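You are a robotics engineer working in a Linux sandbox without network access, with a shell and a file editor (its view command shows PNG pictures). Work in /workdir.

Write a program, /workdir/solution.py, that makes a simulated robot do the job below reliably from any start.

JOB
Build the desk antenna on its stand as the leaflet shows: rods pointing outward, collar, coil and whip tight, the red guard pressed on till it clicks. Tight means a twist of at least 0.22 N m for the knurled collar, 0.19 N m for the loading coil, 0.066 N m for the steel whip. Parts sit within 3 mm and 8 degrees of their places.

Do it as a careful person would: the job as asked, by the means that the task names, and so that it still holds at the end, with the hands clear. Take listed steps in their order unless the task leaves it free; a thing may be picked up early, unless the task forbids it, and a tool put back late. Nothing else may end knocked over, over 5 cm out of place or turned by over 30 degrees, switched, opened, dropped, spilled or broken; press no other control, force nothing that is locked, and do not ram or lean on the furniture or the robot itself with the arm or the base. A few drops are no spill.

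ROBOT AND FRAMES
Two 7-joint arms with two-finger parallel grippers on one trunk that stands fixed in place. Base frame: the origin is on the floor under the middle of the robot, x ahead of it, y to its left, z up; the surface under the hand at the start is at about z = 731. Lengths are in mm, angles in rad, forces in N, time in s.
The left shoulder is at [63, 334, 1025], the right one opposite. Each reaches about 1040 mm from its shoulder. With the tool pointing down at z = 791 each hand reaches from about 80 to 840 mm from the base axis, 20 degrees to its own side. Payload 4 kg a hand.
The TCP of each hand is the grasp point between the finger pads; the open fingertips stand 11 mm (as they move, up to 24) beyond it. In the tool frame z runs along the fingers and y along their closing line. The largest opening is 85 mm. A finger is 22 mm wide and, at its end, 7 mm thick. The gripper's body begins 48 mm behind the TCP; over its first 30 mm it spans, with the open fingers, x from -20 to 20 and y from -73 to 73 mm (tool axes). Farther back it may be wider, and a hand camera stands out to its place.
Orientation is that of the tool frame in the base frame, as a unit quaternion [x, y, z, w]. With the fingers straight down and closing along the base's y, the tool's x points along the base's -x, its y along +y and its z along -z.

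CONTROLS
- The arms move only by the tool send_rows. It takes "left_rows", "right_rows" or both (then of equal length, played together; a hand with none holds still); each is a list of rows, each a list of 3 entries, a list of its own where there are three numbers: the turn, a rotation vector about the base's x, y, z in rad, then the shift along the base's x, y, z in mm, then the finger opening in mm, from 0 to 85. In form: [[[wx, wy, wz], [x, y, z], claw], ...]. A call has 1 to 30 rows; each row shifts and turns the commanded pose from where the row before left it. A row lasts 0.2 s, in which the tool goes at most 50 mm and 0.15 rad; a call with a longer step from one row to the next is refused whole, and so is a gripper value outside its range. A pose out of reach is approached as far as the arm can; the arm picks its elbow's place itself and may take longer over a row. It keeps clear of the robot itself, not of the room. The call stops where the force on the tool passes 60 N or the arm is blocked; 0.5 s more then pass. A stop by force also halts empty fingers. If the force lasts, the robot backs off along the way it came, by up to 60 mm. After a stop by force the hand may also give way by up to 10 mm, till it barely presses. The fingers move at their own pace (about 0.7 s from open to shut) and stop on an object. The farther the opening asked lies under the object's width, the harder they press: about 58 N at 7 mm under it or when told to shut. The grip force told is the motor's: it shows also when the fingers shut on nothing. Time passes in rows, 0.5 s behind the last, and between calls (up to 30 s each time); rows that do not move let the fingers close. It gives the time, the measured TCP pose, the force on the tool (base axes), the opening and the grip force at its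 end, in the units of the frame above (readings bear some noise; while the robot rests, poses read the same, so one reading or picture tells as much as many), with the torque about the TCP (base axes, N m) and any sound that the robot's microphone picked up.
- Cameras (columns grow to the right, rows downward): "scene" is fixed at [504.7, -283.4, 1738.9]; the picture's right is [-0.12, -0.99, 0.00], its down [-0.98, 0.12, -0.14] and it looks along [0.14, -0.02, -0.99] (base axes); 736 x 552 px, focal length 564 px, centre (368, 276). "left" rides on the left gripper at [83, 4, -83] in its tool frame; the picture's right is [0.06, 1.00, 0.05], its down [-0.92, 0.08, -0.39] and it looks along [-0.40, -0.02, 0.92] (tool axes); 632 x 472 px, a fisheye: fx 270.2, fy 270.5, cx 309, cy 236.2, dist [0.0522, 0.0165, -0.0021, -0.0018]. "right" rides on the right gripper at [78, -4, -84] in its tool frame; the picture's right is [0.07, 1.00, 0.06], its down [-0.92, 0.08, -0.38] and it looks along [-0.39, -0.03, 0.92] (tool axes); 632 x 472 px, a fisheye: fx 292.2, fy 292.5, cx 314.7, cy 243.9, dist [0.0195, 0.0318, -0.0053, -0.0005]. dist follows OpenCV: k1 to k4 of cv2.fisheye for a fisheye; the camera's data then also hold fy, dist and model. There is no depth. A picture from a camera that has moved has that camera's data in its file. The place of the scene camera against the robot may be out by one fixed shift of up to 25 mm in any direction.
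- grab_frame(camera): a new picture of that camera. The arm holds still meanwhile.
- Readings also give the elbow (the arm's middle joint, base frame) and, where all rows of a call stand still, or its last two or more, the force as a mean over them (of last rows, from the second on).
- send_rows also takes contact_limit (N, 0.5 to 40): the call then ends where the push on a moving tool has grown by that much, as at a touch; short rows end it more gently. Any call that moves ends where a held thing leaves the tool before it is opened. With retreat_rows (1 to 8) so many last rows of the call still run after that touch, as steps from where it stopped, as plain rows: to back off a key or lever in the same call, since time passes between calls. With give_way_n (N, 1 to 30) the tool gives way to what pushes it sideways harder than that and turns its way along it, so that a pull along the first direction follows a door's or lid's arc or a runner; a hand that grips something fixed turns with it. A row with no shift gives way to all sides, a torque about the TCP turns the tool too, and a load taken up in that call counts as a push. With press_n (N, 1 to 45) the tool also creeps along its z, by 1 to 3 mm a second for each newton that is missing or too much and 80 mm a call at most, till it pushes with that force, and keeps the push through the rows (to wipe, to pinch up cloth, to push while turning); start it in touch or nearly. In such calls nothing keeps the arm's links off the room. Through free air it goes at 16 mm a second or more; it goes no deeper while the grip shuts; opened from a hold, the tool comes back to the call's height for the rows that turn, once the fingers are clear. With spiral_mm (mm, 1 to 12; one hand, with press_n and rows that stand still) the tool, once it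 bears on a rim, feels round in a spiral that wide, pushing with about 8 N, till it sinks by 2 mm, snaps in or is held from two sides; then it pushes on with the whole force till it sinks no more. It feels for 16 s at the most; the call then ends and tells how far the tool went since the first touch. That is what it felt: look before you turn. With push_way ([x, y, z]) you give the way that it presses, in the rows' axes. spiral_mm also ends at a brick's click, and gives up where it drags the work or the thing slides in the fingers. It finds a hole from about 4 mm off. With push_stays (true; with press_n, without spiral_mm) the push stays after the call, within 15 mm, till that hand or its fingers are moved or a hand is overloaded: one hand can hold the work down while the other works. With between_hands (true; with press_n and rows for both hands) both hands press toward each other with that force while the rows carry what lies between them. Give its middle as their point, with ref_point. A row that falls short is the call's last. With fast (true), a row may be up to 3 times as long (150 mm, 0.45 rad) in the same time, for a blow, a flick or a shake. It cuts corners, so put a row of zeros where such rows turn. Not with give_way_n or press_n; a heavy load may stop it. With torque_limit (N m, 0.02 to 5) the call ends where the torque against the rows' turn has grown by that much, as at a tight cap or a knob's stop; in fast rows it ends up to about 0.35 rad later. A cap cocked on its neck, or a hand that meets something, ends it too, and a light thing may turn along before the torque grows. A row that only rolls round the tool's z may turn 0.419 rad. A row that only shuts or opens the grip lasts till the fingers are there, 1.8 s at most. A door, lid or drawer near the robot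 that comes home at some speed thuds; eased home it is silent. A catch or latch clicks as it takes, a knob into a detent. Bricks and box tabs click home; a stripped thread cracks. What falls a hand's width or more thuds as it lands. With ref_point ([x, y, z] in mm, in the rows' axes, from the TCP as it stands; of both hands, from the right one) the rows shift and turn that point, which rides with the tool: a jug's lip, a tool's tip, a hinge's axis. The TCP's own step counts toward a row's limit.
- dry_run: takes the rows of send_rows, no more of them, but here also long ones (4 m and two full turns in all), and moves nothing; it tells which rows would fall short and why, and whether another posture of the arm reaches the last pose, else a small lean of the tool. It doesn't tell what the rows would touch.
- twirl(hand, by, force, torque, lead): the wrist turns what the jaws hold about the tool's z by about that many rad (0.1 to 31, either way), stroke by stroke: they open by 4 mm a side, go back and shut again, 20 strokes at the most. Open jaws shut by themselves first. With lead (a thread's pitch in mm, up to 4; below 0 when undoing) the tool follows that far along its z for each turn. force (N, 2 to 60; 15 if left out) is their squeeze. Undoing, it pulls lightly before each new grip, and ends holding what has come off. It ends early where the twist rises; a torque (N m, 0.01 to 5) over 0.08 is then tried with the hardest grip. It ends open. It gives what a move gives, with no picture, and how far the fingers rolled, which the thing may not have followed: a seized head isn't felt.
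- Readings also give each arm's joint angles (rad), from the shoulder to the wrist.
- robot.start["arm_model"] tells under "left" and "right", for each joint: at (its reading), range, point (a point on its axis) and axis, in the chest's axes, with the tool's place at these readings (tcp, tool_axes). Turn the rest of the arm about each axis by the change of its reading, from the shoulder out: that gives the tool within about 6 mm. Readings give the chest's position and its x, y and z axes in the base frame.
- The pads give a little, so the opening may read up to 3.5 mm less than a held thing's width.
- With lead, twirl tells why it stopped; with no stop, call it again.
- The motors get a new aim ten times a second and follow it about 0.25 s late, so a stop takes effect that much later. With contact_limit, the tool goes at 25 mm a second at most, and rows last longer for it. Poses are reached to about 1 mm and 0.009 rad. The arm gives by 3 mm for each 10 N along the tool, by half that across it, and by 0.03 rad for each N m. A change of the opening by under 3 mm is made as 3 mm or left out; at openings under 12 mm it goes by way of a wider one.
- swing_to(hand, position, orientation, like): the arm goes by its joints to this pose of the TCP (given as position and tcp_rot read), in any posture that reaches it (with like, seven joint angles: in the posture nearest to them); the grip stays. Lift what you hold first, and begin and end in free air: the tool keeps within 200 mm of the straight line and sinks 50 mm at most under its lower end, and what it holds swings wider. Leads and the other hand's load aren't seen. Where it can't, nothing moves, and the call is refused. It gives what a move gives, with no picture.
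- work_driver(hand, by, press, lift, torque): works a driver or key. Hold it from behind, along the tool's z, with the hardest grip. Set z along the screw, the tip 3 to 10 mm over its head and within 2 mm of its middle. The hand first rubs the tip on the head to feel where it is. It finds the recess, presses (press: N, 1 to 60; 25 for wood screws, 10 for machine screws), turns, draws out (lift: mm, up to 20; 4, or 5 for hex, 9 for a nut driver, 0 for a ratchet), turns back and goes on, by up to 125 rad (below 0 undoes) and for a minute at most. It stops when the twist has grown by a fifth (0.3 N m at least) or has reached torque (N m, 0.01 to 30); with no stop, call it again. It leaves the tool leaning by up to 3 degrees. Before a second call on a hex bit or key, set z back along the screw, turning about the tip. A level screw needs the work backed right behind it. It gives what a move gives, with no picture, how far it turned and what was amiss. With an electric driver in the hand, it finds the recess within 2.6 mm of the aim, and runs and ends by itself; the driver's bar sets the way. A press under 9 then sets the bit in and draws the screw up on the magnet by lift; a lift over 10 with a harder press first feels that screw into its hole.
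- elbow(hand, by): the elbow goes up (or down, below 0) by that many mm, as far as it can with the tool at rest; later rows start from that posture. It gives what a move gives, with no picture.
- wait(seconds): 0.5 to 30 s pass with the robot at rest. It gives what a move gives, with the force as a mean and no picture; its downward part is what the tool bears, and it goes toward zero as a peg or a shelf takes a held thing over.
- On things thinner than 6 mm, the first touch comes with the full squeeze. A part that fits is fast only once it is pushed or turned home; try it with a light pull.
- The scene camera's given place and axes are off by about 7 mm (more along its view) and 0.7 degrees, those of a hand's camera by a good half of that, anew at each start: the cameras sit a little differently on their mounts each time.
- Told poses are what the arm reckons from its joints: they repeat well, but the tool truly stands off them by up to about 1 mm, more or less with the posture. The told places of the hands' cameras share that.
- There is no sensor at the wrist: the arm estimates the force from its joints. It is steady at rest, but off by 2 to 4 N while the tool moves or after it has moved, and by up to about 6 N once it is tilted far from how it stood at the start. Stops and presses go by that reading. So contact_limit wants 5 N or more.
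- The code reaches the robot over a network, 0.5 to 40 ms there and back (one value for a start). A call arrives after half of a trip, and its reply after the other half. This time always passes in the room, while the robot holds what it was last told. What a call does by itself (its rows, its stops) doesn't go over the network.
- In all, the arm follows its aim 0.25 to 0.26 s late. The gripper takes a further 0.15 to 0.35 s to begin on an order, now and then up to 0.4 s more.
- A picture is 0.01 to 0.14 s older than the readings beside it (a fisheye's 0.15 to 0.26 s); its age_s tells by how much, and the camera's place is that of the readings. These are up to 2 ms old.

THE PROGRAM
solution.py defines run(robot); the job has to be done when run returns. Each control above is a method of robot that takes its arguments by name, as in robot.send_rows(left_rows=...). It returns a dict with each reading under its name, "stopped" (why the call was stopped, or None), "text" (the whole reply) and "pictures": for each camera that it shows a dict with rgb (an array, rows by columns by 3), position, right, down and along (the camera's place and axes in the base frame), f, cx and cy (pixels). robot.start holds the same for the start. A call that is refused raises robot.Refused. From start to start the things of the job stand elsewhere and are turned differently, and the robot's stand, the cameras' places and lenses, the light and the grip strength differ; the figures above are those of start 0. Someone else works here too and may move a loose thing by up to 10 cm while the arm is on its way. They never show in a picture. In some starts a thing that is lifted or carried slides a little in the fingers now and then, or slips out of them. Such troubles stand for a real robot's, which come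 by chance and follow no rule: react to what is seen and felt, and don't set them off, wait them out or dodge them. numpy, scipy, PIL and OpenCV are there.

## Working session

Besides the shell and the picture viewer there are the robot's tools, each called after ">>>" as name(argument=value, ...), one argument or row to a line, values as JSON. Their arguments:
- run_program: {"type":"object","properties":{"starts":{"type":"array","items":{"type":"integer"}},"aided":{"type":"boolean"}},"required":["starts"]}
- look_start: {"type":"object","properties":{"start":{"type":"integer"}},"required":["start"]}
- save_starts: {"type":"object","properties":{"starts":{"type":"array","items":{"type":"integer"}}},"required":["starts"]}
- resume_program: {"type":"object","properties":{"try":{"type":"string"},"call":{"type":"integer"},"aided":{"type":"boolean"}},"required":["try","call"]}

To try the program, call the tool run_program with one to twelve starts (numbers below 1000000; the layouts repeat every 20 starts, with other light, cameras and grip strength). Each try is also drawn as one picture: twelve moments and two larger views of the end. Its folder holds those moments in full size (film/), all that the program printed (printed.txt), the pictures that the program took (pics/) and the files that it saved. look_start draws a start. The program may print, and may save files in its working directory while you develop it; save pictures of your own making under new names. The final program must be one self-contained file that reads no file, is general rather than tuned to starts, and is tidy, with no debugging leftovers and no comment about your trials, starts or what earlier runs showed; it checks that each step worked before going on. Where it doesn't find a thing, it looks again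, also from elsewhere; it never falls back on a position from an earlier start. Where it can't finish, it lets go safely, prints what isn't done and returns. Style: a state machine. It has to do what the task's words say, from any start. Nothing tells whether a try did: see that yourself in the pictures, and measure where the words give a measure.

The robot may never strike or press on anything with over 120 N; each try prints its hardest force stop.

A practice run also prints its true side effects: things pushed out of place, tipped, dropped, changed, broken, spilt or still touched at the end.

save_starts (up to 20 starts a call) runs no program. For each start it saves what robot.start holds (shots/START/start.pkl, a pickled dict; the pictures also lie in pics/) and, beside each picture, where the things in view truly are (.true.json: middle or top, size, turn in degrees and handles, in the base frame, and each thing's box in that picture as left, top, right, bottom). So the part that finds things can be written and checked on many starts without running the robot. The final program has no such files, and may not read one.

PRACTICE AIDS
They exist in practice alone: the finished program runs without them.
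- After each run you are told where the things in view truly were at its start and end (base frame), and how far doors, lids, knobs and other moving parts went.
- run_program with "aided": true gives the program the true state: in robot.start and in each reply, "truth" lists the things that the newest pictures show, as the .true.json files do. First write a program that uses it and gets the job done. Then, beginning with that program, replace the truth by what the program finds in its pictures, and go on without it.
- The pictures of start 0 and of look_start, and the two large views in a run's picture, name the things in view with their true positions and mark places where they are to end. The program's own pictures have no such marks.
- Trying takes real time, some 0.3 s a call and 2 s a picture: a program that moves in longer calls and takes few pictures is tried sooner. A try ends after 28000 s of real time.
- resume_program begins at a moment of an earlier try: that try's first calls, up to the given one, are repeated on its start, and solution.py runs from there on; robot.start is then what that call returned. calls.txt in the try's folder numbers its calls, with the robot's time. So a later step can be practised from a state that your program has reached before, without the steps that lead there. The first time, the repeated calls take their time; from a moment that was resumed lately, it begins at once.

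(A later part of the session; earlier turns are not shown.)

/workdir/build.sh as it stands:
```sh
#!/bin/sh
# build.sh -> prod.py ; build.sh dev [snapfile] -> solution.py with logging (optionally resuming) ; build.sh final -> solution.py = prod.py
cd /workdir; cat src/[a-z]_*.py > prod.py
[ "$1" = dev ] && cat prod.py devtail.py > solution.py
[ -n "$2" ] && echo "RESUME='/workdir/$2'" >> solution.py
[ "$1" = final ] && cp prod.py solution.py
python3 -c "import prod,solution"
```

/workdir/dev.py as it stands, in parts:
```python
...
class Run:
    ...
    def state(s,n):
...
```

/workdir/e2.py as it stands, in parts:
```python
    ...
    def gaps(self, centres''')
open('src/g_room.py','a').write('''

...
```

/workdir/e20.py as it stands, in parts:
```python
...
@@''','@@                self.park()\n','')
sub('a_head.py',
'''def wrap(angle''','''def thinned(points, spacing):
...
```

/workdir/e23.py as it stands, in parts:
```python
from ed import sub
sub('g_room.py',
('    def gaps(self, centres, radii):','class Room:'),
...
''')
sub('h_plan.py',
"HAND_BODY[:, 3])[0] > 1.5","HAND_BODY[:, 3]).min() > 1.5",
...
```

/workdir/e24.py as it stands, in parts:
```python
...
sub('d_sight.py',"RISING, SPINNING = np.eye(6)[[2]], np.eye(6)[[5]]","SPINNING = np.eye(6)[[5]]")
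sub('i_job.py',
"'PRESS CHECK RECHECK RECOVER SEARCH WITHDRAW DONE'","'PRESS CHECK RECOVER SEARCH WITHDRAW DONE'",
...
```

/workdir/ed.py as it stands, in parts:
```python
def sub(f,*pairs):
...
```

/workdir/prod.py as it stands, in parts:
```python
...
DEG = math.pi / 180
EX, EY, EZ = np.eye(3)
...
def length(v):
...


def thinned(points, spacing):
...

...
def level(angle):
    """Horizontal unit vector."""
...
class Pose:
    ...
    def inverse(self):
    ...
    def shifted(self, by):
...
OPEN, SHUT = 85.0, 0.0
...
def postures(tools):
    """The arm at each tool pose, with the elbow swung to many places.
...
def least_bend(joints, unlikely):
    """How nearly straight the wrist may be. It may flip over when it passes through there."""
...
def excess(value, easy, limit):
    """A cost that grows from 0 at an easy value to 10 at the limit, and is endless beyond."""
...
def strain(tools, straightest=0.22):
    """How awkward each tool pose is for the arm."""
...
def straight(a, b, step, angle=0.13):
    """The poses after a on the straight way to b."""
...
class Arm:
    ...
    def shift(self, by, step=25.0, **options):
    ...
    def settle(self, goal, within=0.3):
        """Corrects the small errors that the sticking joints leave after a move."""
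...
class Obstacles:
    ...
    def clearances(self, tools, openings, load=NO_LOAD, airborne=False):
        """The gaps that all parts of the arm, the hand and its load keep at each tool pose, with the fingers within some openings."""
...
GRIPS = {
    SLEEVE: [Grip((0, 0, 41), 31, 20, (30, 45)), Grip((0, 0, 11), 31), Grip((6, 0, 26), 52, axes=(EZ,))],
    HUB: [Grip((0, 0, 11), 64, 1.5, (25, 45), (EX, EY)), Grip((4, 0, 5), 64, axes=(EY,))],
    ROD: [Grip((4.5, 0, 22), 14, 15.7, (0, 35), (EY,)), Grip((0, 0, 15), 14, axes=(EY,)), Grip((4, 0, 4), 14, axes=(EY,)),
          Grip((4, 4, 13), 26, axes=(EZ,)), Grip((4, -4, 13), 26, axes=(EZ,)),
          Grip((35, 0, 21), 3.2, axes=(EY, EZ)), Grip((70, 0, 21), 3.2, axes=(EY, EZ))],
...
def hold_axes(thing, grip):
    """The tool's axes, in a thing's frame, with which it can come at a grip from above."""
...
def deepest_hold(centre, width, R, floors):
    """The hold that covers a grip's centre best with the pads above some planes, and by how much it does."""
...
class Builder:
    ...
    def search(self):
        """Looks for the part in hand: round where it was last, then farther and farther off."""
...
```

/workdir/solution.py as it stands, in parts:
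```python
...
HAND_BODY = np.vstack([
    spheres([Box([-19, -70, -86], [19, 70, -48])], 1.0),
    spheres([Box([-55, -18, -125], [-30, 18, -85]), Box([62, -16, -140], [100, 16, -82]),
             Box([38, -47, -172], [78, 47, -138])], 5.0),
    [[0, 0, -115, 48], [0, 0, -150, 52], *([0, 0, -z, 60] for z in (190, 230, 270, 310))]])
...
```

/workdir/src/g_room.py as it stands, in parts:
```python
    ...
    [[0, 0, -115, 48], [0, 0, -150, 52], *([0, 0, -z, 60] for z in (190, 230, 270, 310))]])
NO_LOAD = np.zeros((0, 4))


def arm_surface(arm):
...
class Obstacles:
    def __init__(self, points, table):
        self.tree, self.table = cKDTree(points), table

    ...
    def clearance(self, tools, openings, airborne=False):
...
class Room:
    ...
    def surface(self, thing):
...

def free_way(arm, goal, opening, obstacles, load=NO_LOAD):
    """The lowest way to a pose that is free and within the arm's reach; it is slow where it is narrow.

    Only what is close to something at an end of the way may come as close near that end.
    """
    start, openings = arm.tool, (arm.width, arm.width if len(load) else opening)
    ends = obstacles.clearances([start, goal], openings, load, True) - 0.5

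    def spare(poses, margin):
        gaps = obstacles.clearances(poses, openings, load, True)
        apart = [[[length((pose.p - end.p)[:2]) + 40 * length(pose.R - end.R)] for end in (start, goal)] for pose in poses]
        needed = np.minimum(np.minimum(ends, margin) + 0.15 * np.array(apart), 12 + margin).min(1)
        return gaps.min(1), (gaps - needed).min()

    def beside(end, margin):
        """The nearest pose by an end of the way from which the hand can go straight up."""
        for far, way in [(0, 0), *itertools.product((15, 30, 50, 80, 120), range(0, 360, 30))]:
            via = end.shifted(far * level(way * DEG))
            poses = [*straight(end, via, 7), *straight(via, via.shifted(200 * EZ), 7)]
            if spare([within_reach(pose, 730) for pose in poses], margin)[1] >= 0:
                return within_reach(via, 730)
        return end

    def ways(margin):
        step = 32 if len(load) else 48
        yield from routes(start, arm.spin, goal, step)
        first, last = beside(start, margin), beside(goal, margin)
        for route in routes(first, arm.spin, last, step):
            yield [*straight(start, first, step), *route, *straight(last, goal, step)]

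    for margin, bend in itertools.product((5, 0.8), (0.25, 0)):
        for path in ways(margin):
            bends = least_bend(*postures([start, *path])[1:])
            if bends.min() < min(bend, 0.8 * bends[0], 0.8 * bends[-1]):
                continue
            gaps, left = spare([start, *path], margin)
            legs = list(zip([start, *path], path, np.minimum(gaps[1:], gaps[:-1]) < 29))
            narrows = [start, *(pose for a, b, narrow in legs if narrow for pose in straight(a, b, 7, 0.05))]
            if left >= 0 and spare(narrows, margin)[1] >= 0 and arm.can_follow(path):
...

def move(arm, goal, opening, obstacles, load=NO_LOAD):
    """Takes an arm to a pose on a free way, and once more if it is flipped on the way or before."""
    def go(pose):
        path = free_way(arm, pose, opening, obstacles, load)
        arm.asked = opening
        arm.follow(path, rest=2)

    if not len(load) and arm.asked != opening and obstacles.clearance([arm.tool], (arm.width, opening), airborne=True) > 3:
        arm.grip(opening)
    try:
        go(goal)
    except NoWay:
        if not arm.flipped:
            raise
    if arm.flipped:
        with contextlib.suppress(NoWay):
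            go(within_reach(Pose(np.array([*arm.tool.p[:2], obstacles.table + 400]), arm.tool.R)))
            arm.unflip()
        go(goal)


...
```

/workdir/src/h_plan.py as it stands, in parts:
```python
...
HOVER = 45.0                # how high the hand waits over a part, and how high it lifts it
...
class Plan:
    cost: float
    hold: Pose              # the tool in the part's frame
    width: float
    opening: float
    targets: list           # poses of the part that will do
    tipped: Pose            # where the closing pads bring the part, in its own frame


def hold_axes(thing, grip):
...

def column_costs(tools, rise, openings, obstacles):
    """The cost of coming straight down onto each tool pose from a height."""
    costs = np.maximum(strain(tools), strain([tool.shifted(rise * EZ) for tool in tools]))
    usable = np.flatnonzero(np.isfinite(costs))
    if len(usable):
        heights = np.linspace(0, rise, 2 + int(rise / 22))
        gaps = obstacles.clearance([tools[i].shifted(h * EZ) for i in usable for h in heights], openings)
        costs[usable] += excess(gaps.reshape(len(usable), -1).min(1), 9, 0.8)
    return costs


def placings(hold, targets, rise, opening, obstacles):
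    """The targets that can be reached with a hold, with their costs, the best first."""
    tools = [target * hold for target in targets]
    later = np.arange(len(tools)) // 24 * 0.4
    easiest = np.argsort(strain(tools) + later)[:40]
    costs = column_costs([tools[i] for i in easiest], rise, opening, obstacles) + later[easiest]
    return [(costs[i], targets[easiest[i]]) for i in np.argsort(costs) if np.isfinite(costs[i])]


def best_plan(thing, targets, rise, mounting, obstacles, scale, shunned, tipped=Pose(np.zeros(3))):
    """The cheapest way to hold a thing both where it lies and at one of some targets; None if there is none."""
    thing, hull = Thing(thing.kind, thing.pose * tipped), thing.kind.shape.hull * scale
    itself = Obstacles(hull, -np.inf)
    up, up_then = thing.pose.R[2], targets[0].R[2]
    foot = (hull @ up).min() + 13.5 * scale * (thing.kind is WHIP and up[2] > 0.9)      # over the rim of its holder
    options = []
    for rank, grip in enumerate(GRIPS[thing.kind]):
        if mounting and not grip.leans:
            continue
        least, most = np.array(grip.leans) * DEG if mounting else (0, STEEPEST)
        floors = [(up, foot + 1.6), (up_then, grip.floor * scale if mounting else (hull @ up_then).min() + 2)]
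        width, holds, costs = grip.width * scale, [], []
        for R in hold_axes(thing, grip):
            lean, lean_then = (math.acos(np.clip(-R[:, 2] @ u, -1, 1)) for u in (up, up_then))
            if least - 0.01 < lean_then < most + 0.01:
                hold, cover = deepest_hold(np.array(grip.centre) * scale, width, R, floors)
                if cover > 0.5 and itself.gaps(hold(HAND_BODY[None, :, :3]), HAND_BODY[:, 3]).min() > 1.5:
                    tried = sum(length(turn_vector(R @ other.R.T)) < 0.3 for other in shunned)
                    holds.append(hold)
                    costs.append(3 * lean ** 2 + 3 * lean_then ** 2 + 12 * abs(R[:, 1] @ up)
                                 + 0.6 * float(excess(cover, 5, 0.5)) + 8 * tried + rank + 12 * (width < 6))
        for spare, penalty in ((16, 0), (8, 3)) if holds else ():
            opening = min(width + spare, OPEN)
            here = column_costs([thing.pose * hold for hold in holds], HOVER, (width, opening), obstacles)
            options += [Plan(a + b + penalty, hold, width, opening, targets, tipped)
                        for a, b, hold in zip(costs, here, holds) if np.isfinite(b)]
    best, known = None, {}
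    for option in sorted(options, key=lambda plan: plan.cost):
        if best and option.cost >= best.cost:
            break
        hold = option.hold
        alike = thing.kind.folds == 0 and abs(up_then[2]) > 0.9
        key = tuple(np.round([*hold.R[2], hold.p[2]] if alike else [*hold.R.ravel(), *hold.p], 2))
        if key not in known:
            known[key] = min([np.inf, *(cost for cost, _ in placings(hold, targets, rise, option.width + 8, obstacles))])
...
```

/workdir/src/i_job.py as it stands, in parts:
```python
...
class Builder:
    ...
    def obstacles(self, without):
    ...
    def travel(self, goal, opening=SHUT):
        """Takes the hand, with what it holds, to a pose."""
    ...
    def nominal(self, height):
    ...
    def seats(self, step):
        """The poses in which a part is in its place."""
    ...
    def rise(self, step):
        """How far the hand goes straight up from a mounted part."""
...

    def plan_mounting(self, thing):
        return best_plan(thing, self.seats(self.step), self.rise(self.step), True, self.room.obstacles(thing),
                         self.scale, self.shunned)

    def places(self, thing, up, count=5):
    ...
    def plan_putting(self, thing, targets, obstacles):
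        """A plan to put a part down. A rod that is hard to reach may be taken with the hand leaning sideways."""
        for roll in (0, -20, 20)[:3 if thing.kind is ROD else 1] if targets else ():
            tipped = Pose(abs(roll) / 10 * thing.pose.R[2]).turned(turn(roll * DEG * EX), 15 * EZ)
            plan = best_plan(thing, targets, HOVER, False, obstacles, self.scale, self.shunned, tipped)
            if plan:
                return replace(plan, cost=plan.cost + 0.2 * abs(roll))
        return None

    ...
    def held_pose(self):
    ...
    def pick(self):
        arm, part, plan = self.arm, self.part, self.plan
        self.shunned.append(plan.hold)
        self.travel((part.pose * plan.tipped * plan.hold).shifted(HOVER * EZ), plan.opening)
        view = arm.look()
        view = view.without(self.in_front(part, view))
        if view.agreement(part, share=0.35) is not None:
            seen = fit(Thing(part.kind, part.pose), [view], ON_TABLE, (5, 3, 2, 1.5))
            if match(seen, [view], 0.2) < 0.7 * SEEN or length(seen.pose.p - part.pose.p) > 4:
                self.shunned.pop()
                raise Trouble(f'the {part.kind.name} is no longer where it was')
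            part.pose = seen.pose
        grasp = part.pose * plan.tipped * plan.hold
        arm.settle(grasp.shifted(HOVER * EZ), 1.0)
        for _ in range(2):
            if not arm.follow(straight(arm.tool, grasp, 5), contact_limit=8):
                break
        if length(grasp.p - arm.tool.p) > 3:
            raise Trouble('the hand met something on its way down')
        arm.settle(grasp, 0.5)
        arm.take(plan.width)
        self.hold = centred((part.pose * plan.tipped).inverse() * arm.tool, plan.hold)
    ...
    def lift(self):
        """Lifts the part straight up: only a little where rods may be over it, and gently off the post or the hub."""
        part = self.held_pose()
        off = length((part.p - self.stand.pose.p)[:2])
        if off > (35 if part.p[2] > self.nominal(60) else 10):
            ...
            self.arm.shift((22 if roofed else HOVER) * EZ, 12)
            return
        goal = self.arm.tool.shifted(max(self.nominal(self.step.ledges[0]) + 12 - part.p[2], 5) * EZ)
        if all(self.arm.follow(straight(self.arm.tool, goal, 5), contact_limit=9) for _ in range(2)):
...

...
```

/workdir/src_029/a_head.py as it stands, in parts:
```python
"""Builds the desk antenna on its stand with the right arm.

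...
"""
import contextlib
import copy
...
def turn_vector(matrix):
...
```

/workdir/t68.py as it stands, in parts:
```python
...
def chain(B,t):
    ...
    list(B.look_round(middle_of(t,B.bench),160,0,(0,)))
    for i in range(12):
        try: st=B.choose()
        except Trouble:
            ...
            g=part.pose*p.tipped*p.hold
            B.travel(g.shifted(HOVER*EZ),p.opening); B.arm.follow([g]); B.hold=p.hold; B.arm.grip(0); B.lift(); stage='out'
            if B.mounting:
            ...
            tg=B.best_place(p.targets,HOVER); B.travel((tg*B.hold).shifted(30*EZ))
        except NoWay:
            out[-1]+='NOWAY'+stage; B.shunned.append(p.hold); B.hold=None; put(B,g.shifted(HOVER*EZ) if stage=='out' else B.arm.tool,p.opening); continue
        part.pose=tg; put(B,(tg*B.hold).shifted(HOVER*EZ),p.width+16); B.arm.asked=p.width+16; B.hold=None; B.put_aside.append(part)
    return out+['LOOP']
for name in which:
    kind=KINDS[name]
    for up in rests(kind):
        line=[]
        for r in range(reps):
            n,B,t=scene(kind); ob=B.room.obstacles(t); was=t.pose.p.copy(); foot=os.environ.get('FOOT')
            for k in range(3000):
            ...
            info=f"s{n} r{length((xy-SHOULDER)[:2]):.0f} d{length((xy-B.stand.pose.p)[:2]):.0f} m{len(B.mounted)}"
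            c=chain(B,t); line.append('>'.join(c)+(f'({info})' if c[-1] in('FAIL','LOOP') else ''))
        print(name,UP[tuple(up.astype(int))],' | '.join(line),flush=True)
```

```bash
cd /workdir && cat > t69.py <<'EOF'
import glob,re,os,numpy as np
rows=[]
for d in sorted(glob.glob('runs/0[12345]*')):
    if not os.path.exists(d+'/log.txt'): continue
    L=open(d+'/log.txt').read()
    for m in re.finditer(r'^(\w+), (\w+): the part slipped out',L,re.M):
        inj='INJECTED' in L[max(0,m.start()-400):m.start()]
        s=re.search(r'^= search \[(.*?)\]',L[m.end():],re.M); st=re.findall(r'^= locate_stand \w+ \[(.*?)\]',L[:m.start()],re.M) or re.findall(r'^= locate_stand \w+ \[(.*?)\]',L,re.M)[:1]
        if s and st:
            p=np.array(s.group(1).split(),float); q=np.array(st[-1].split(),float)
            rows.append((inj,f"{d[5:].replace('_start','/')} {m.group(1)[:4]} {m.group(2)[:4]} d{np.linalg.norm((p-q)[:2]):.0f} z{p[2]-q[2]:.0f}"))
        else: rows.append((inj,f"{d[5:].replace('_start','/')} {m.group(1)[:4]} {m.group(2)[:4]} ?"))
print('NATURAL',' | '.join(r for i,r in rows if not i))
print('INJECTED',' | '.join(' '.join(r.split()[1:2]+r.split()[3:]) for i,r in rows if i))
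EOF
python t69.py
```

```text
NATURAL 013/3 rod carr ? | 019/3 rod set_ d410 z7 | 019/4 slee set_ d213 z7 | 019/4 rod pick d237 z7 | 019/9 disc carr d181 z0 | 020/3 rod pick d157 z0 | 021/3 whip set_ ? | 022/3 whip carr d351 z8 | 023/1 whip carr d655 z8 | 023/1 whip carr d655 z8 | 023/1 whip set_ d618 z8 | 023/1 whip carr d208 z8 | 023/10 rod carr d195 z0 | 023/5 coil set_ d331 z12 | 023/8 coil set_ d257 z12 | 026/14 rod carr d138 z9 | 026/14 rod pick d231 z7 | 026/14 rod set_ d203 z7 | 026/14 rod pick d212 z0 | 026/18 slee pick d308 z16 | 026/18 rod carr d228 z7 | 026/8 slee pick d93 z0 | 026/8 rod carr d222 z1 | 027/14 hub pick d216 z0 | 027/14 hub carr d281 z17 | 027/14 hub set_ d259 z17 | 027/14 rod carr d175 z26 | 027/14 rod carr d115 z0 | 027/14 rod set_ ? | 027/18 coll carr d208 z0 | 027/3 coil set_ d245 z0 | 027/9 slee pick d364 z0 | 027/9 coll carr d227 z0 | 028/102 coil set_ d237 z12 | 028/102 coil carr d210 z0 | 028/104 slee set_ d345 z0 | 028/104 coll carr d195 z0 | 028/104 insu carr d335 z0 | 029/107 hub pick d174 z0 | 029/107 coll carr d158 z13 | 029/112 rod set_ d436 z7 | 029/112 coil set_ d364 z13 | 029/114 coll set_ d246 z14 | 029/115 rod set_ d140 z7
INJECTED whip d191 z8 | guar d167 z7 | coil d370 z14 | guar d152 z7 | coll d179 z0 | insu d148 z0 | slee d233 z16 | disc d209 z0 | insu d111 z0 | whip d199 z8 | guar d185 z6 | disc d212 z0 | coll d53 z23 | insu d206 z102 | coil d130 z0 | whip d246 z8 | coll d227 z0 | coil d213 z0 | whip d127 z7 | guar d240 z6 | coll d217 z0 | insu d168 z0 | coil d205 z12 | whip d256 z8 | guar d353 z0 | rod d282 z6 | rod d205 z1 | coll d122 z0 | coil d168 z12 | whip d253 z7 | slee d255 z16 | rod d335 z0 | insu d538 z13 | insu d150 z0 | whip d151 z8 | guar d257 z7 | coll d191 z15 | slee d157 z0 | coll d150 z0 | rod d42 z28 |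 coll d83 z0 | slee d121 z14 | coll d142 z13 | insu d27 z33 | coll d176 z14 | slee d149 z0 | rod d45 z29 | coll d127 z0 | insu d174 z0 | whip d147 z8 | rod d235 z7 | rod d178 z25 | coll d133 z0 | insu d88 z12 | whip d173 z8 | hub d119 z0 | rod d291 z0 | hub d172 z0 | coll d313 z14 | insu d174 z0 | whip d264 z8 | disc d105 z14 | coll d86 z15 | hub d95 z0 | coll d190 z14 | whip d160 z8
```

```bash
cd /workdir && cat > e25.py <<'EOF'
from ed import sub
sub('h_plan.py',
'''    tipped: Pose            # where the closing pads bring the part, in its own frame
''','''    tipped: Pose            # where the closing pads bring the part, in its own frame
    away: np.ndarray        # the way by which the hand comes and goes
''',
('def column_costs(','def placings('),
'''def column_costs(tools, rise, openings, obstacles, slanting=False):
    """The cost of coming onto each tool pose from some way off: straight down, or slanting along the fingers."""
    ways = [-tool.R[:, 2] if slanting else EZ for tool in tools]
    costs = np.maximum(strain(tools), strain([tool.shifted(rise * way) for tool, way in zip(tools, ways)]))
    usable = np.flatnonzero(np.isfinite(costs))
    if len(usable):
        heights = np.linspace(0, rise, 2 + int(rise / 22))
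        gaps = obstacles.clearance([tools[i].shifted(h * ways[i]) for i in usable for h in heights], openings)
        costs[usable] += excess(gaps.reshape(len(usable), -1).min(1), 9, 0.8)
    return costs


''',
('        for spare, penalty in ((16, 0), (8, 3))','    best, known = None, {}'),
'''        tools = [thing.pose * hold for hold in holds]
        for spare, slanting in itertools.product((16, 8), (False, True)[:1 + roofed]) if holds else ():
            opening = min(width + spare, OPEN)
            here = column_costs(tools, HOVER, (width, opening), obstacles, slanting) + costs + 3 * (spare < 16) + slanting
            options += [Plan(cost, hold, width, opening, targets, tipped, -tool.R[:, 2] if slanting else EZ)
                        for cost, hold, tool in zip(here, holds, tools) if np.isfinite(cost)]
''',
'''def best_plan(thing, targets, rise, mounting, obstacles, scale, shunned, tipped=Pose(np.zeros(3))):
''','''def best_plan(thing, roofed, targets, rise, mounting, obstacles, scale, shunned, tipped=Pose(np.zeros(3))):
''')
sub('g_room.py','via = end.shifted(far * level(way * DEG))','via = end.shifted(far * (level(way * DEG) + 0.1 * EZ))')
sub('i_job.py',
'''    def plan_mounting(self, thing):
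        return best_plan(thing, self.seats(self.step), self.rise(self.step), True, self.room.obstacles(thing),
                         self.scale, self.shunned)
''','''    def roofed(self, thing):
        """Whether a part lies where the mounted rods may be over it or over the hand that takes it."""
        return (len(self.mounted) > 1 and length(thing.pose.p - self.stand.pose.p) < 200
                and self.room.surface(thing)[:, 2].max() < self.nominal(78))

    def plan_mounting(self, thing):
        return best_plan(thing, self.roofed(thing), self.seats(self.step), self.rise(self.step), True,
                         self.room.obstacles(thing), self.scale, self.shunned)
''',
"plan = best_plan(thing, targets, HOVER,","plan = best_plan(thing, self.roofed(thing), targets, HOVER,",
"self.travel((part.pose * plan.tipped * plan.hold).shifted(HOVER * EZ), plan.opening)","self.travel((part.pose * plan.tipped * plan.hold).shifted(HOVER * plan.away), plan.opening)",
"arm.settle(grasp.shifted(HOVER * EZ), 1.0)","arm.settle(grasp.shifted(HOVER * plan.away), 1.0)",
('''        """Lifts the part straight up: only''','''        goal = self.arm.tool.shifted(max('''),
'''        """Lifts the part: only a little where rods may be over it, and gently off the post or the hub."""
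        part = self.held_pose()
        if length((part.p - self.stand.pose.p)[:2]) > (35 if part.p[2] > self.nominal(60) else 10):
            self.arm.shift(HOVER / (1 + self.roofed(self.part)) * self.plan.away, 12)
            return
''')
EOF
python e25.py && ./build.sh dev && (FOOT=1 timeout 570 python t68.py 3 collar,insulator,guard 3 > o3.txt 2>&1 &) ; cd /workdir; FOOT=1 timeout 570 python t68.py 4 coil,rod,disc 2 > o4.txt 2>&1; sleep 2; cat o3.txt o4.txt
```

```text
(no output)
```

```bash
cd /workdir && sleep 5; ls -la o3.txt o4.txt; cat o3.txt o4.txt; pgrep -af t68; grep -c slanting prod.py
```

```text
-rw-r--r-- 1 agent agent 0 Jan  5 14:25 o3.txt
-rw-r--r-- 1 agent agent 0 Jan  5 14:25 o4.txt
6
```

```bash
cd /workdir && sed -i 's/B.travel(g.shifted(HOVER\*EZ),p.opening)/B.travel(g.shifted(HOVER*p.away),p.opening)/; s/put(B,g.shifted(HOVER\*EZ) if/put(B,g.shifted(HOVER*p.away) if/' t68.py && sed -i "s/c=chain(B,t); line.append('>'.join(c)+/t0=time.time(); c=chain(B,t); print('   ',name,'>'.join(c),info,round(time.time()-t0),file=sys.stderr,flush=True); line.append('>'.join(c)+/" t68.py && (FOOT=1 timeout 200 python t68.py 3 collar,insulator,guard 3 > o3.txt 2>&1 &) ; cd /workdir; FOOT=1 timeout -s INT 200 python -m cProfile -o prof.out t68.py 4 coil 1 > o4.txt 2>&1; cat o3.txt; tail -5 o4.txt; python -c "
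import pstats; pstats.Stats('prof.out').sort_stats('cumtime').print_stats(22)" | tail -28 | cut -c1-150
```

```text
    collar Z34>M1>g9 s12 r510 d34 m7 46
    coil Z8>M0>g9 s11 r535 d51 m9 48
coil Z Z8>M0>g9
    coil Z12>M0>g10 s2 r410 d53 m9 9
coil X Z12>M0>g10
   Ordered by: cumulative time
   List reduced from 2501 to 22 due to restriction <22>

   ncalls  tottime  percall  cumtime  percall filename:lineno(function)
    405/1    0.005    0.000   60.387   60.387 {built-in method builtins.exec}
        1    0.009    0.009   60.387   60.387 t68.py:1(<module>)
        2    0.001    0.000   57.101   28.550 t68.py:21(chain)
      169    0.262    0.002   54.483    0.322 /workdir/prod.py:1081(clearances)
     3046   53.937    0.018   54.117    0.018 /workdir/prod.py:1073(gaps)
       46    0.006    0.000   49.789    1.082 /workdir/prod.py:1096(clearance)
        4    0.000    0.000   48.067   12.017 /workdir/prod.py:1817(choose)
        6    0.047    0.008   47.928    7.988 /workdir/prod.py:1448(best_plan)
       42    0.059    0.001   47.196    1.124 /workdir/prod.py:1427(column_costs)
        2    0.000    0.000   41.017   20.509 /workdir/prod.py:1773(plan_moving)
        2    0.000    0.000   40.937   20.469 /workdir/prod.py:1764(plan_putting)
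        4    0.001    0.000    7.049    1.762 /workdir/prod.py:1754(plan_mounting)
       10    0.000    0.000    5.410    0.541 /workdir/prod.py:1607(travel)
       10    0.000    0.000    5.272    0.527 /workdir/prod.py:1262(move)
       10    0.001    0.000    5.256    0.526 /workdir/prod.py:1264(go)
       10    0.005    0.001    4.571    0.457 /workdir/prod.py:1219(free_way)
       84    0.016    0.000    4.089    0.049 /workdir/prod.py:1227(spare)
    492/2    0.002    0.000    3.227    1.614 <frozen importlib._bootstrap>:1349(_find_and_load)
    491/2    0.001    0.000    3.227    1.614 <frozen importlib._bootstrap>:1304(_find_and_load_unlocked)
    472/2    0.001    0.000    3.227    1.613 <frozen importlib._bootstrap>:911(_load_unlocked)
    384/2    0.001    0.000    3.227    1.613 <frozen importlib._bootstrap_external>:1017(exec_module)
   1167/5    0.002    0.000    3.227    0.645 <frozen importlib._bootstrap>:480(_call_with_frames_removed)
```

```bash
cd /workdir && cat > t70.py <<'EOF'
from dev import *
R=Run('029_start103'); B=R.state(411); t=B.part; ob=B.room.obstacles(t); P=ob.tree.data; print(len(P))
g=GRIPS[t.kind][0]
tools=[t.pose*deepest_hold(np.array(g.centre),g.width,Rr,[(EZ,1.6)])[0] for Rr in hold_axes(t,g)][::2]
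for k in (dict(),dict(leafsize=64),dict(balanced_tree=False,compact_nodes=False),dict(leafsize=32,balanced_tree=False,compact_nodes=False),dict(leafsize=64,balanced_tree=False,compact_nodes=False),dict(leafsize=128,balanced_tree=False,compact_nodes=False),dict(leafsize=64,balanced_tree=False)):
    t0=time.time(); ob.tree=cKDTree(P,**k); t1=time.time(); c=ob.clearance(tools,(28,44)); print(k,round(t1-t0,3),round(time.time()-t1,3),len(tools),c.sum())
EOF
python t70.py; cat o3.txt
```

```text
65876
{} 0.013 0.305 324 -5743.088905120305
{'leafsize': 64} 0.011 0.253 324 -5743.088905120305
{'balanced_tree': False, 'compact_nodes': False} 0.007 0.171 324 -5743.088905120305
{'leafsize': 32, 'balanced_tree': False, 'compact_nodes': False} 0.007 0.158 324 -5743.088905120305
{'leafsize': 64, 'balanced_tree': False, 'compact_nodes': False} 0.006 0.16 324 -5743.088905120305
{'leafsize': 128, 'balanced_tree': False, 'compact_nodes': False} 0.005 0.176 324 -5743.088905120305
{'leafsize': 64, 'balanced_tree': False} 0.008 0.334 324 -5743.088905120305
    collar Z34>M1>g9 s12 r510 d34 m7 46
    collar Z31>M0>g6 s2 r396 d40 m7 45
```

```bash
cd /workdir && cat > e26.py <<'EOF'
from ed import sub
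sub('g_room.py',"self.tree, self.table = cKDTree(points), table","self.tree, self.table = cKDTree(points, leafsize=32, balanced_tree=False, compact_nodes=False), table")
sub('h_plan.py',
('''    usable = np.flatnonzero(np.isfinite(costs))
    if len(usable):''','def placings('),
'''    narrowness = np.zeros(len(tools))
    for far in np.linspace(0, rise, 2 + int(rise / 22)):
        usable = np.flatnonzero(np.isfinite(costs + narrowness))
        if len(usable):
            gaps = obstacles.clearance([tools[i].shifted(far * ways[i]) for i in usable], openings)
            narrowness[usable] = np.maximum(narrowness[usable], excess(gaps, 9, 0.8))
    return costs + narrowness


''')
EOF
python e26.py && ./build.sh dev && (FOOT=1 timeout 280 python t68.py 3 collar,insulator,guard 3 > o3.txt 2>&1 &) ; cd /workdir; FOOT=1 timeout 280 python t68.py 4 rod,disc 2 > o4.txt 2>&1; sleep 2; grep "^  " o3.txt o4.txt -h
```

```text
    collar Z34>M1>g9 s12 r510 d34 m7 6
    collar Z31>M0>g6 s2 r396 d40 m7 6
    collar Z26NOWAYin>Z34NOWAYin>Z42NOWAYin>Z50NOWAYin>Z58NOWAYin>Z66NOWAYin>Z74NOWAYin>Z82NOWAYin>Z90NOWAYin>Z98NOWAYin>Z106NOWAYin>Z114NOWAYin>LOOP s10 r446 d43 m7 116
    collar !>S41>!>S31>FAIL s4 r692 d45 m7 5
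    collar insu:Z0>FAIL s13 r456 d47 m7 6
    collar X18>Z5>M0>g4 s6 r500 d50 m7 8
    rod Z4>M6>g11 s11 r529 d52 m5 2
    rod Z22NOWAYout>Z30NOWAYout>Z38NOWAYout>Z46NOWAYout>Z54NOWAYout>Z62NOWAYout>Z70NOWAYout>Z78NOWAYout>Z86NOWAYout>Z94NOWAYout>Z102NOWAYout>Z110NOWAYout>LOOP s4 r712 d33 m2 40
    rod X32>Z4>M5>g11 s18 r635 d37 m4 6
    rod X33>Z4>M5>g11 s11 r540 d53 m3 6
    rod -Y26>X13>Z4>M8>g8 s18 r635 d51 m5 14
    rod X35>Z4>M4>g99 s10 r384 d33 m2 6
    rod X26>M20>g99 s14 r639 d53 m2 5
    rod -Z20>X10>M27>g11 s10 r408 d52 m3 10
    rod Z31>M5>g5 s3 r644 d45 m5 3
    rod X17>M14>g6 s0 r588 d42 m4 6
    disc Z29>M1>g7 s5 r582 d43 m6 4
    disc guar:X7>insu:Z7>!>S41>Z21>M1>g9 s4 r698 d52 m6 13
    disc coil:Z5>FAIL s2 r397 d46 m6 3
    disc !>S42>!>S12>FAIL s1 r683 d51 m6 4
    disc X25>M12>g9 s4 r687 d53 m6 6
    disc -Z23>X7>Z9>M1>g11 s12 r536 d55 m6 21
```

```bash
cd /workdir && cat > e27.py <<'EOF'
from ed import sub
sub('g_room.py',
('        for far, way in [(0, 0), *itertools','            poses = [*straight(end, via, 7)'),
'''        sides = [-end.R[:, 2], *(level(way * DEG) + 0.1 * EZ for way in range(0, 360, 30))]
        for far, side in [(0, EZ), *itertools.product((15, 30, 50, 80, 120), sides)]:
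            via = end.shifted(far * side)
''')
EOF
python e27.py && ./build.sh dev && sed -i 's/for i in range(12):/for i in range(7):/' t68.py && (FOOT=1 timeout 200 python t68.py 3 collar,insulator,guard 3 > o3.txt 2>&1 &) ; cd /workdir; FOOT=1 timeout 200 python t68.py 4 rod,coil,whip 2 > o4.txt 2>&1; sleep 2; grep "^  " o3.txt o4.txt -h
```

```text
    rod Z4>M6>g11 s11 r529 d52 m5 3
    rod Z22NOWAYout>Z30NOWAYout>Z38NOWAYout>Z46NOWAYout>Z54NOWAYout>Z62NOWAYout>Z70NOWAYout>LOOP s4 r712 d33 m2 30
    rod X32>Z4>M5>g11 s18 r635 d37 m4 6
    rod X33>Z4>M5>g11 s11 r540 d53 m3 6
    rod -Y26>X13>Z4>M8>g8 s18 r635 d51 m5 13
    rod X35>Z4>M4>g99 s10 r384 d33 m2 6
    rod X26>M20>g99 s14 r639 d53 m2 5
    rod -Z20>X10>M27>g11 s10 r408 d52 m3 10
    rod Z31>M5>g5 s3 r644 d45 m5 4
    rod X17>M14>g6 s0 r588 d42 m4 7
    coil !>S41>!>S14>FAIL s5 r649 d37 m9 17
    coil Z24>M0>g7 s12 r570 d52 m9 8
    coil X33>Z4>M0>g7 s2 r406 d51 m9 9
    coil !>S41>!>S20>FAIL s18 r723 d51 m9 5
    whip !>S82>FAIL s0 r663 d54 m10 6
    whip Z20>M0>g5 s12 r507 d46 m10 4
    whip X37>Z6>M0>g3 s6 r486 d44 m10 8grep: o3.txt: binary file matches
```

```bash
cd /workdir && pkill -f t68; grep -a "^  " o3.txt | cut -c1-170; (timeout 200 python t68.py 5 collar,insulator,guard,disc 3 > o1.txt 2>&1 &) ; timeout 200 python t68.py 6 rod,coil,whip 2 > o2.txt 2>&1; sleep 2; grep -a "^  " o1.txt o2.txt -h | cut -c1-170
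```

```text
    collar Z34>M1>g9 s12 r510 d34 m7 11
    collar Z31>M0>g6 s2 r396 d40 m7 9
    collar Z26NOWAYout>Z34NOWAYout>Z42NOWAYout>Z50NOWAYout>Z58NOWAYout>Z66NOWAYout>Z74NOWAYout>LOOP s10 r446 d43 m7 82
    collar !>S41>!>S31>FAIL s4 r692 d45 m7 5
    collar insu:Z0>FAIL s13 r456 d47 m7 6
    collar X18>Z5>M0>g4 s6 r500 d50 m7 8
    collar -Z27>X14>Z5>M0>g8 s6 r502 d46 m7 18
    collar insu:Z3>!>S41>!>S20>FAIL s7 r719 d41 m7 12
    collar whip:Z7>!>S41>coil:X6>!>S14>FAIL s5 r675 d50 m7 19
    insulator Z23>M3>g6 s4 r653 d44 m8 8
    insulator Z38>M3>g9 s3 r566 d37 m8 6
    insulator Z21>M3>g10 s0 r616 d46 m8 5
    insulator FAIL s9 r438 d37 m8 1
    guard !>S41>!>S31>FAIL s4 r719 d39 m11 3
    guard !>S41>!>S20>FAIL s18 r676 d33 m11 2
    guard !>S15>FAIL s3 r656 d54 m11 2
    collar Z2>M0>g11 s8 r573 d106 m7 5
    collar Z18>M0>g9 s1 r545 d87 m7 6
    collar !>coil:Z4>S110>M0>g17 s8 r639 d76 m7 4
    collar Z19>M1>g15 s14 r516 d95 m7 2
    collar Z6>M1>g13 s0 r564 d109 m7 1
    collar Z8>M5>g6 s7 r585 d95 m7 1
    collar -Z20>X14>Z5>M0>g6 s12 r627 d86 m7 13
    collar -Z11>X12>Z5>M1>g9 s13 r371 d112 m7 14
    collar -Z8>X13>Z7>M0>g10 s8 r522 d108 m7 14
    insulator M9>g6 s4 r660 d87 m8 2
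    insulator M15>g12 s12 r465 d88 m8 4
    insulator M7>g11 s12 r495 d89 m8 1
    insulator X6>Z8>M3>g5 s3 r686 d118 m8 5
    insulator Z15>M3>g0 s9 r397 d97 m8 1
    insulator !>S84>X5>M9>g14 s7 r770 d91 m8 6
    guard M2>g10 s1 r603 d92 m11 2
    guard M0>g11 s9 r415 d108 m11 2
    guard !>S334>M0>g30 s0 r555 d75 m11 3
    guard X15>M5>g8 s12 r535 d86 m11 2
    guard X8>M7>g10 s18 r638 d97 m11 2
    guard X20>M7>g9 s11 r482 d99 m11 3
    guard -Z22>X13>M5>g8 s3 r527 d77 m11 11
    guard -Z12>X16>M6>g11 s13 r504 d78 m11 11
    rod M13>g5 s10 r491 d86 m4 1
    rod M6>g11 s6 r400 d119 m4 0
    rod X21>Z4>M5>g99 s12 r566 d95 m2 5
    rod Y24>X14>M38>g99 s3 r658 d82 m2 9
    rod X23>Z4>M6>g9 s0 r589 d92 m5 6
    rod -Y10>X14>Z6>M5>g99 s3 r509 d106 m2 9
    rod X34>Z5>M4>g11 s8 r616 d124 m3 4
    rod X31>M27>g11 s10 r345 d74 m5 5
    rod Z13>M5>g99 s0 r644 d130 m2 1
    rod X29NOWAYout>X37NOWAYout>X45NOWAYout>X53NOWAYout>X61NOWAYout>X69NOWAYout>X77NOWAYout>LOOP s13 r338 d94 m4 59
    coil M1>g11 s13 r492 d127 m9 1
    coil M3>g9 s12 r519 d114 m9 1
    coil Z18>M0>g12 s6 r560 d100 m9 2
    coil X4>Z4>M0>g11 s14 r685 d121 m9 7
    whip Z17>M1>g11 s1 r731 d101 m10 4
    whip M6>g7 s4 r636 d91 m10 1
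    whip M7>g14 s13 r458 d113 m10 1
    whip X6>M5>g12 s9 r363 d124 m10 5
```

```bash
cd /workdir && pkill -f t68; python - <<'EOF'
s=open('t68.py').read()
s=s.replace("""        except NoWay:
""","""        except NoWay:
            if os.environ.get('DBG'):
                pts=thinned(B.hold.inverse()(B.part.kind.shape.hull*B.scale),7); load=np.column_stack([pts,np.full(len(pts),3.)]); ob=B.obstacles(B.part); e=B.arm.tool
                c0=ob.clearances([e],p.width,load,True)[0]; print('away',p.away,'tool',e.p-B.stand.pose.p,'z',e.R[:,2],'part',B.held_pose().p-B.stand.pose.p,B.held_pose().R[:,0],'hand',c0[:-len(load)-1].min(),'load',c0[-len(load)-1:-1].min(),'strain',strain([e]),'bend',least_bend(*postures([e])[1:]))
                for far,side in itertools.product((0,30,80),[-e.R[:,2],*(level(w*DEG)+.1*EZ for w in range(0,360,30))]):
                    via=e.shifted(far*side); ps=[*straight(e,via,7),*straight(via,via.shifted(200*EZ),7)]; c=ob.clearances(ps,p.width,load,True)
                    need=np.minimum(np.minimum(c0-.5,.8)+.15*np.array([[length((q.p-e.p)[:2])] for q in ps]),12.8)
                    print(f'{c.min():.0f}/{(c-need).min():.0f}/{least_bend(*postures(ps)[1:]).min():.1f}',end=' ')
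                sys.exit()
""")
s=s.replace("t0=time.time(); c=chain(B,t);","\n            if os.environ.get('DBG') and os.environ['DBG'] not in info: continue\n            t0=time.time(); c=chain(B,t);")
open('t68.py','w').write(s)
EOF
DBG='r338 d94' timeout 100 python t68.py 6 rod 2 2>&1 | grep -v '^rod'; echo; FOOT=1 DBG='r712 d33' timeout 100 python t68.py 4 rod 2 2>&1| grep -v '^rod'; echo; FOOT=1 DBG='r446 d43' timeout 100 python t68.py 3 collar 3 2>&1
```

```text
away [0. 0. 1.] tool [-98.35  30.31  66.96] z [ 0.17 -0.89 -0.42] part [-107.34   11.65   51.67] [-0. -0.  1.] hand 2.686483599575453 load 6.650030731845002 strain [1.5] bend [1.06]
-7/-8/1.1 -7/-8/1.1 -7/-8/1.1 -7/-8/1.1 -7/-8/1.1 -7/-8/1.1 -7/-8/1.1 -7/-8/1.1 -7/-8/1.1 -7/-8/1.1 -7/-8/1.1 -7/-8/1.1 -7/-8/1.1 -3/-8/1.1 -9/-14/1.1 -7/-12/1.1 -6/-12/1.1 -3/-8/1.1 -3/-9/1.1 -7/-12/1.1 -7/-12/1.1 -9/-15/1.0 -9/-14/1.0 -9/-14/1.0 -9/-15/1.0 -9/-14/1.0 -2/-6/1.1 -9/-21/1.1 -3/-7/1.1 -3/-6/1.1 -2/-6/1.1 -3/-8/1.1 -1/-6/1.1 -2/-9/1.1 -6/-12/0.9 -19/-31/0.8 -21/-33/0.8 -18/-30/0.9 -15/-27/1.0 

away [0. 0. 1.] tool [ 93.14 -35.8   78.42] z [ 0.23 -0.11 -0.97] part [32.29 -6.49 44.77] [ 0.9  -0.43 -0.  ] hand 11.548217967147725 load 3.0467359207149736 strain [2.65] bend [1.13]
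-3/-4/1.1 -3/-4/1.1 -3/-4/1.1 -3/-4/1.1 -3/-4/1.1 -3/-4/1.1 -3/-4/1.1 -3/-4/1.1 -3/-4/1.1 -3/-4/1.1 -3/-4/1.1 -3/-4/1.1 -3/-4/1.1 -3/-4/1.1 -1/-6/1.2 -1/-6/1.2 2/-2/1.1 -3/-8/1.1 -3/-8/1.1 -14/-19/1.0 -14/-19/1.0 -3/-8/1.0 -3/-8/1.1 3/1/1.1 2/1/1.1 1/-5/1.2 -3/-6/1.1 -8/-20/1.2 -6/-16/1.2 2/-2/1.1 0/-5/1.1 -7/-19/1.0 -19/-32/0.9 -16/-23/0.8 -2/-8/0.9 -0/-7/1.0 3/1/1.1 1/-9/1.1 -7/-20/1.2 

away [ 0.23 -0.88  0.42] tool [ 47.68 -51.07  53.  ] z [-0.23  0.88 -0.42] part [ 44.25 -37.85  31.15] [ 0.27  0.96 -0.  ] hand 6.224317109943925 load 6.732668790045354 strain [2.13] bend [1.65]
-9/-9/1.6 -9/-9/1.6 -9/-9/1.6 -9/-9/1.6 -9/-9/1.6 -9/-9/1.6 -9/-9/1.6 -9/-9/1.6 -9/-9/1.6 -9/-9/1.6 -9/-9/1.6 -9/-9/1.6 -9/-9/1.6 -2/-7/1.7 -7/-12/1.7 -7/-12/1.7 -12/-17/1.6 -18/-24/1.6 -17/-23/1.5 -9/-14/1.6 -3/-9/1.6 -5/-10/1.6 -0/-6/1.7 1/-5/1.7 -6/-11/1.7 -7/-12/1.7 4/-1/1.7 -7/-20/1.7 -11/-24/1.7 -24/-37/1.6 -32/-44/1.4 -18/-30/1.4 -19/-32/1.4 -9/-22/1.5 -15/-24/1.6 -7/-18/1.7 0/-11/1.7 -16/-29/1.7 -11/-22/1.7 
```

```bash
cd /workdir && cat > e28.py <<'EOF'
from ed import sub
s=open('src/g_room.py').read(); i=s.index('def free_way('); j=s.index('def move(')
b=s[i:j].replace('''    def spare(poses, margin):''','''    def spare(poses, margin):''')
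b=b.replace("np.minimum(np.minimum(ends, margin) + 0.15 * np.array(apart), 12 + margin).min(1)","np.minimum(np.minimum(ends, margin[0]) + margin[1] * np.array(apart), 12 + margin[0]).min(1)")
b=b.replace("itertools.product((5, 0.8), (0.25, 0))","itertools.product(MARGINS, (0.25, 0))")
b=b.replace("range(0, 360, 30)","range(0, 360, 20)").replace("(15, 30, 50, 80, 120)","(15, 30, 50, 80, 130)")
open('src/g_room.py','w').write(s[:i]+b+s[j:])
sub('g_room.py','''NO_LOAD = np.zeros((0, 4))
''','''NO_LOAD = np.zeros((0, 4))
MARGINS = (5, 0.15), (0.8, 0.15), (1.2, 0.025)     # gaps to keep at the ends of a way, and how they grow along it
''')
EOF
python e28.py && ./build.sh dev && sed -i "s/if os.environ.get('DBG') and os.environ\['DBG'\] not in info/if os.environ.get('ONLY','') not in info/" t68.py && ONLY='r338 d94' timeout 100 python t68.py 6 rod 2 2>&1 | grep -v '^rod';  FOOT=1 ONLY='r446 d43' timeout 100 python t68.py 3 collar 3 2>&1 | head -1; tail -3 runs/029_start103/solution.py
```

```text
    rod X29NOWAYout>X37NOWAYout>X45NOWAYout>X53NOWAYout>X61NOWAYout>X69NOWAYout>X77NOWAYout>LOOP s13 r338 d94 m4 82
    collar Z26>M0>g7 s10 r446 d43 m7 16
    finally: sys.stdout=out
    print(open('log.txt').read().splitlines()[-1][:150])
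DROPS={'collar':0.9,'hub':0.3,'rod':0.1,'disc':0.2,'sleeve':0.2,'insulator':0.3,'whip':0.3}
```

```bash
cd /workdir && cat > e29.py <<'EOF'
from ed import sub
sub('h_plan.py',
'''                if cover > 0.5 and itself.gaps(hold(HAND_BODY[None, :, :3]), HAND_BODY[:, 3]).min() > 1.5:
                    tried = sum(length(turn_vector(R @ other.R.T)) < 0.3 for other in shunned)
''','''                tried = sum(length(turn_vector(R @ other.R.T)) < 0.3 for other in shunned)
                if cover > 0.5 and tried < 3 and itself.gaps(hold(HAND_BODY[None, :, :3]), HAND_BODY[:, 3]).min() > 1.5:
''')
sub('a_head.py',('"""Builds the desk antenna','import contextlib'),
'''"""Builds the desk antenna on its stand.

The right hand finds, fetches and mounts the parts; the left one holds the stand down while they are screwed tight.
The parts are found by fitting solid models to pictures of the hand camera, whose mounting is first calibrated on
the stand. A part that cannot be mounted as it lies is first stood up or put in a roomier place, and the stand is
slid a little where the hands could not work at it otherwise. A part that gets lost is searched for.

Lengths are in mm, and angles in rad unless they are multiplied by DEG.
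"""
''')
EOF
python e29.py && ./build.sh dev && echo "DROPS={'collar':0.5,'hub':0.15,'rod':0.2,'disc':0.4,'sleeve':0.1,'insulator':0.4,'whip':0.3,'coil':0.3,'guard':0.4}" >> solution.py
python -c "import solution"
```

```text
(no output)
```

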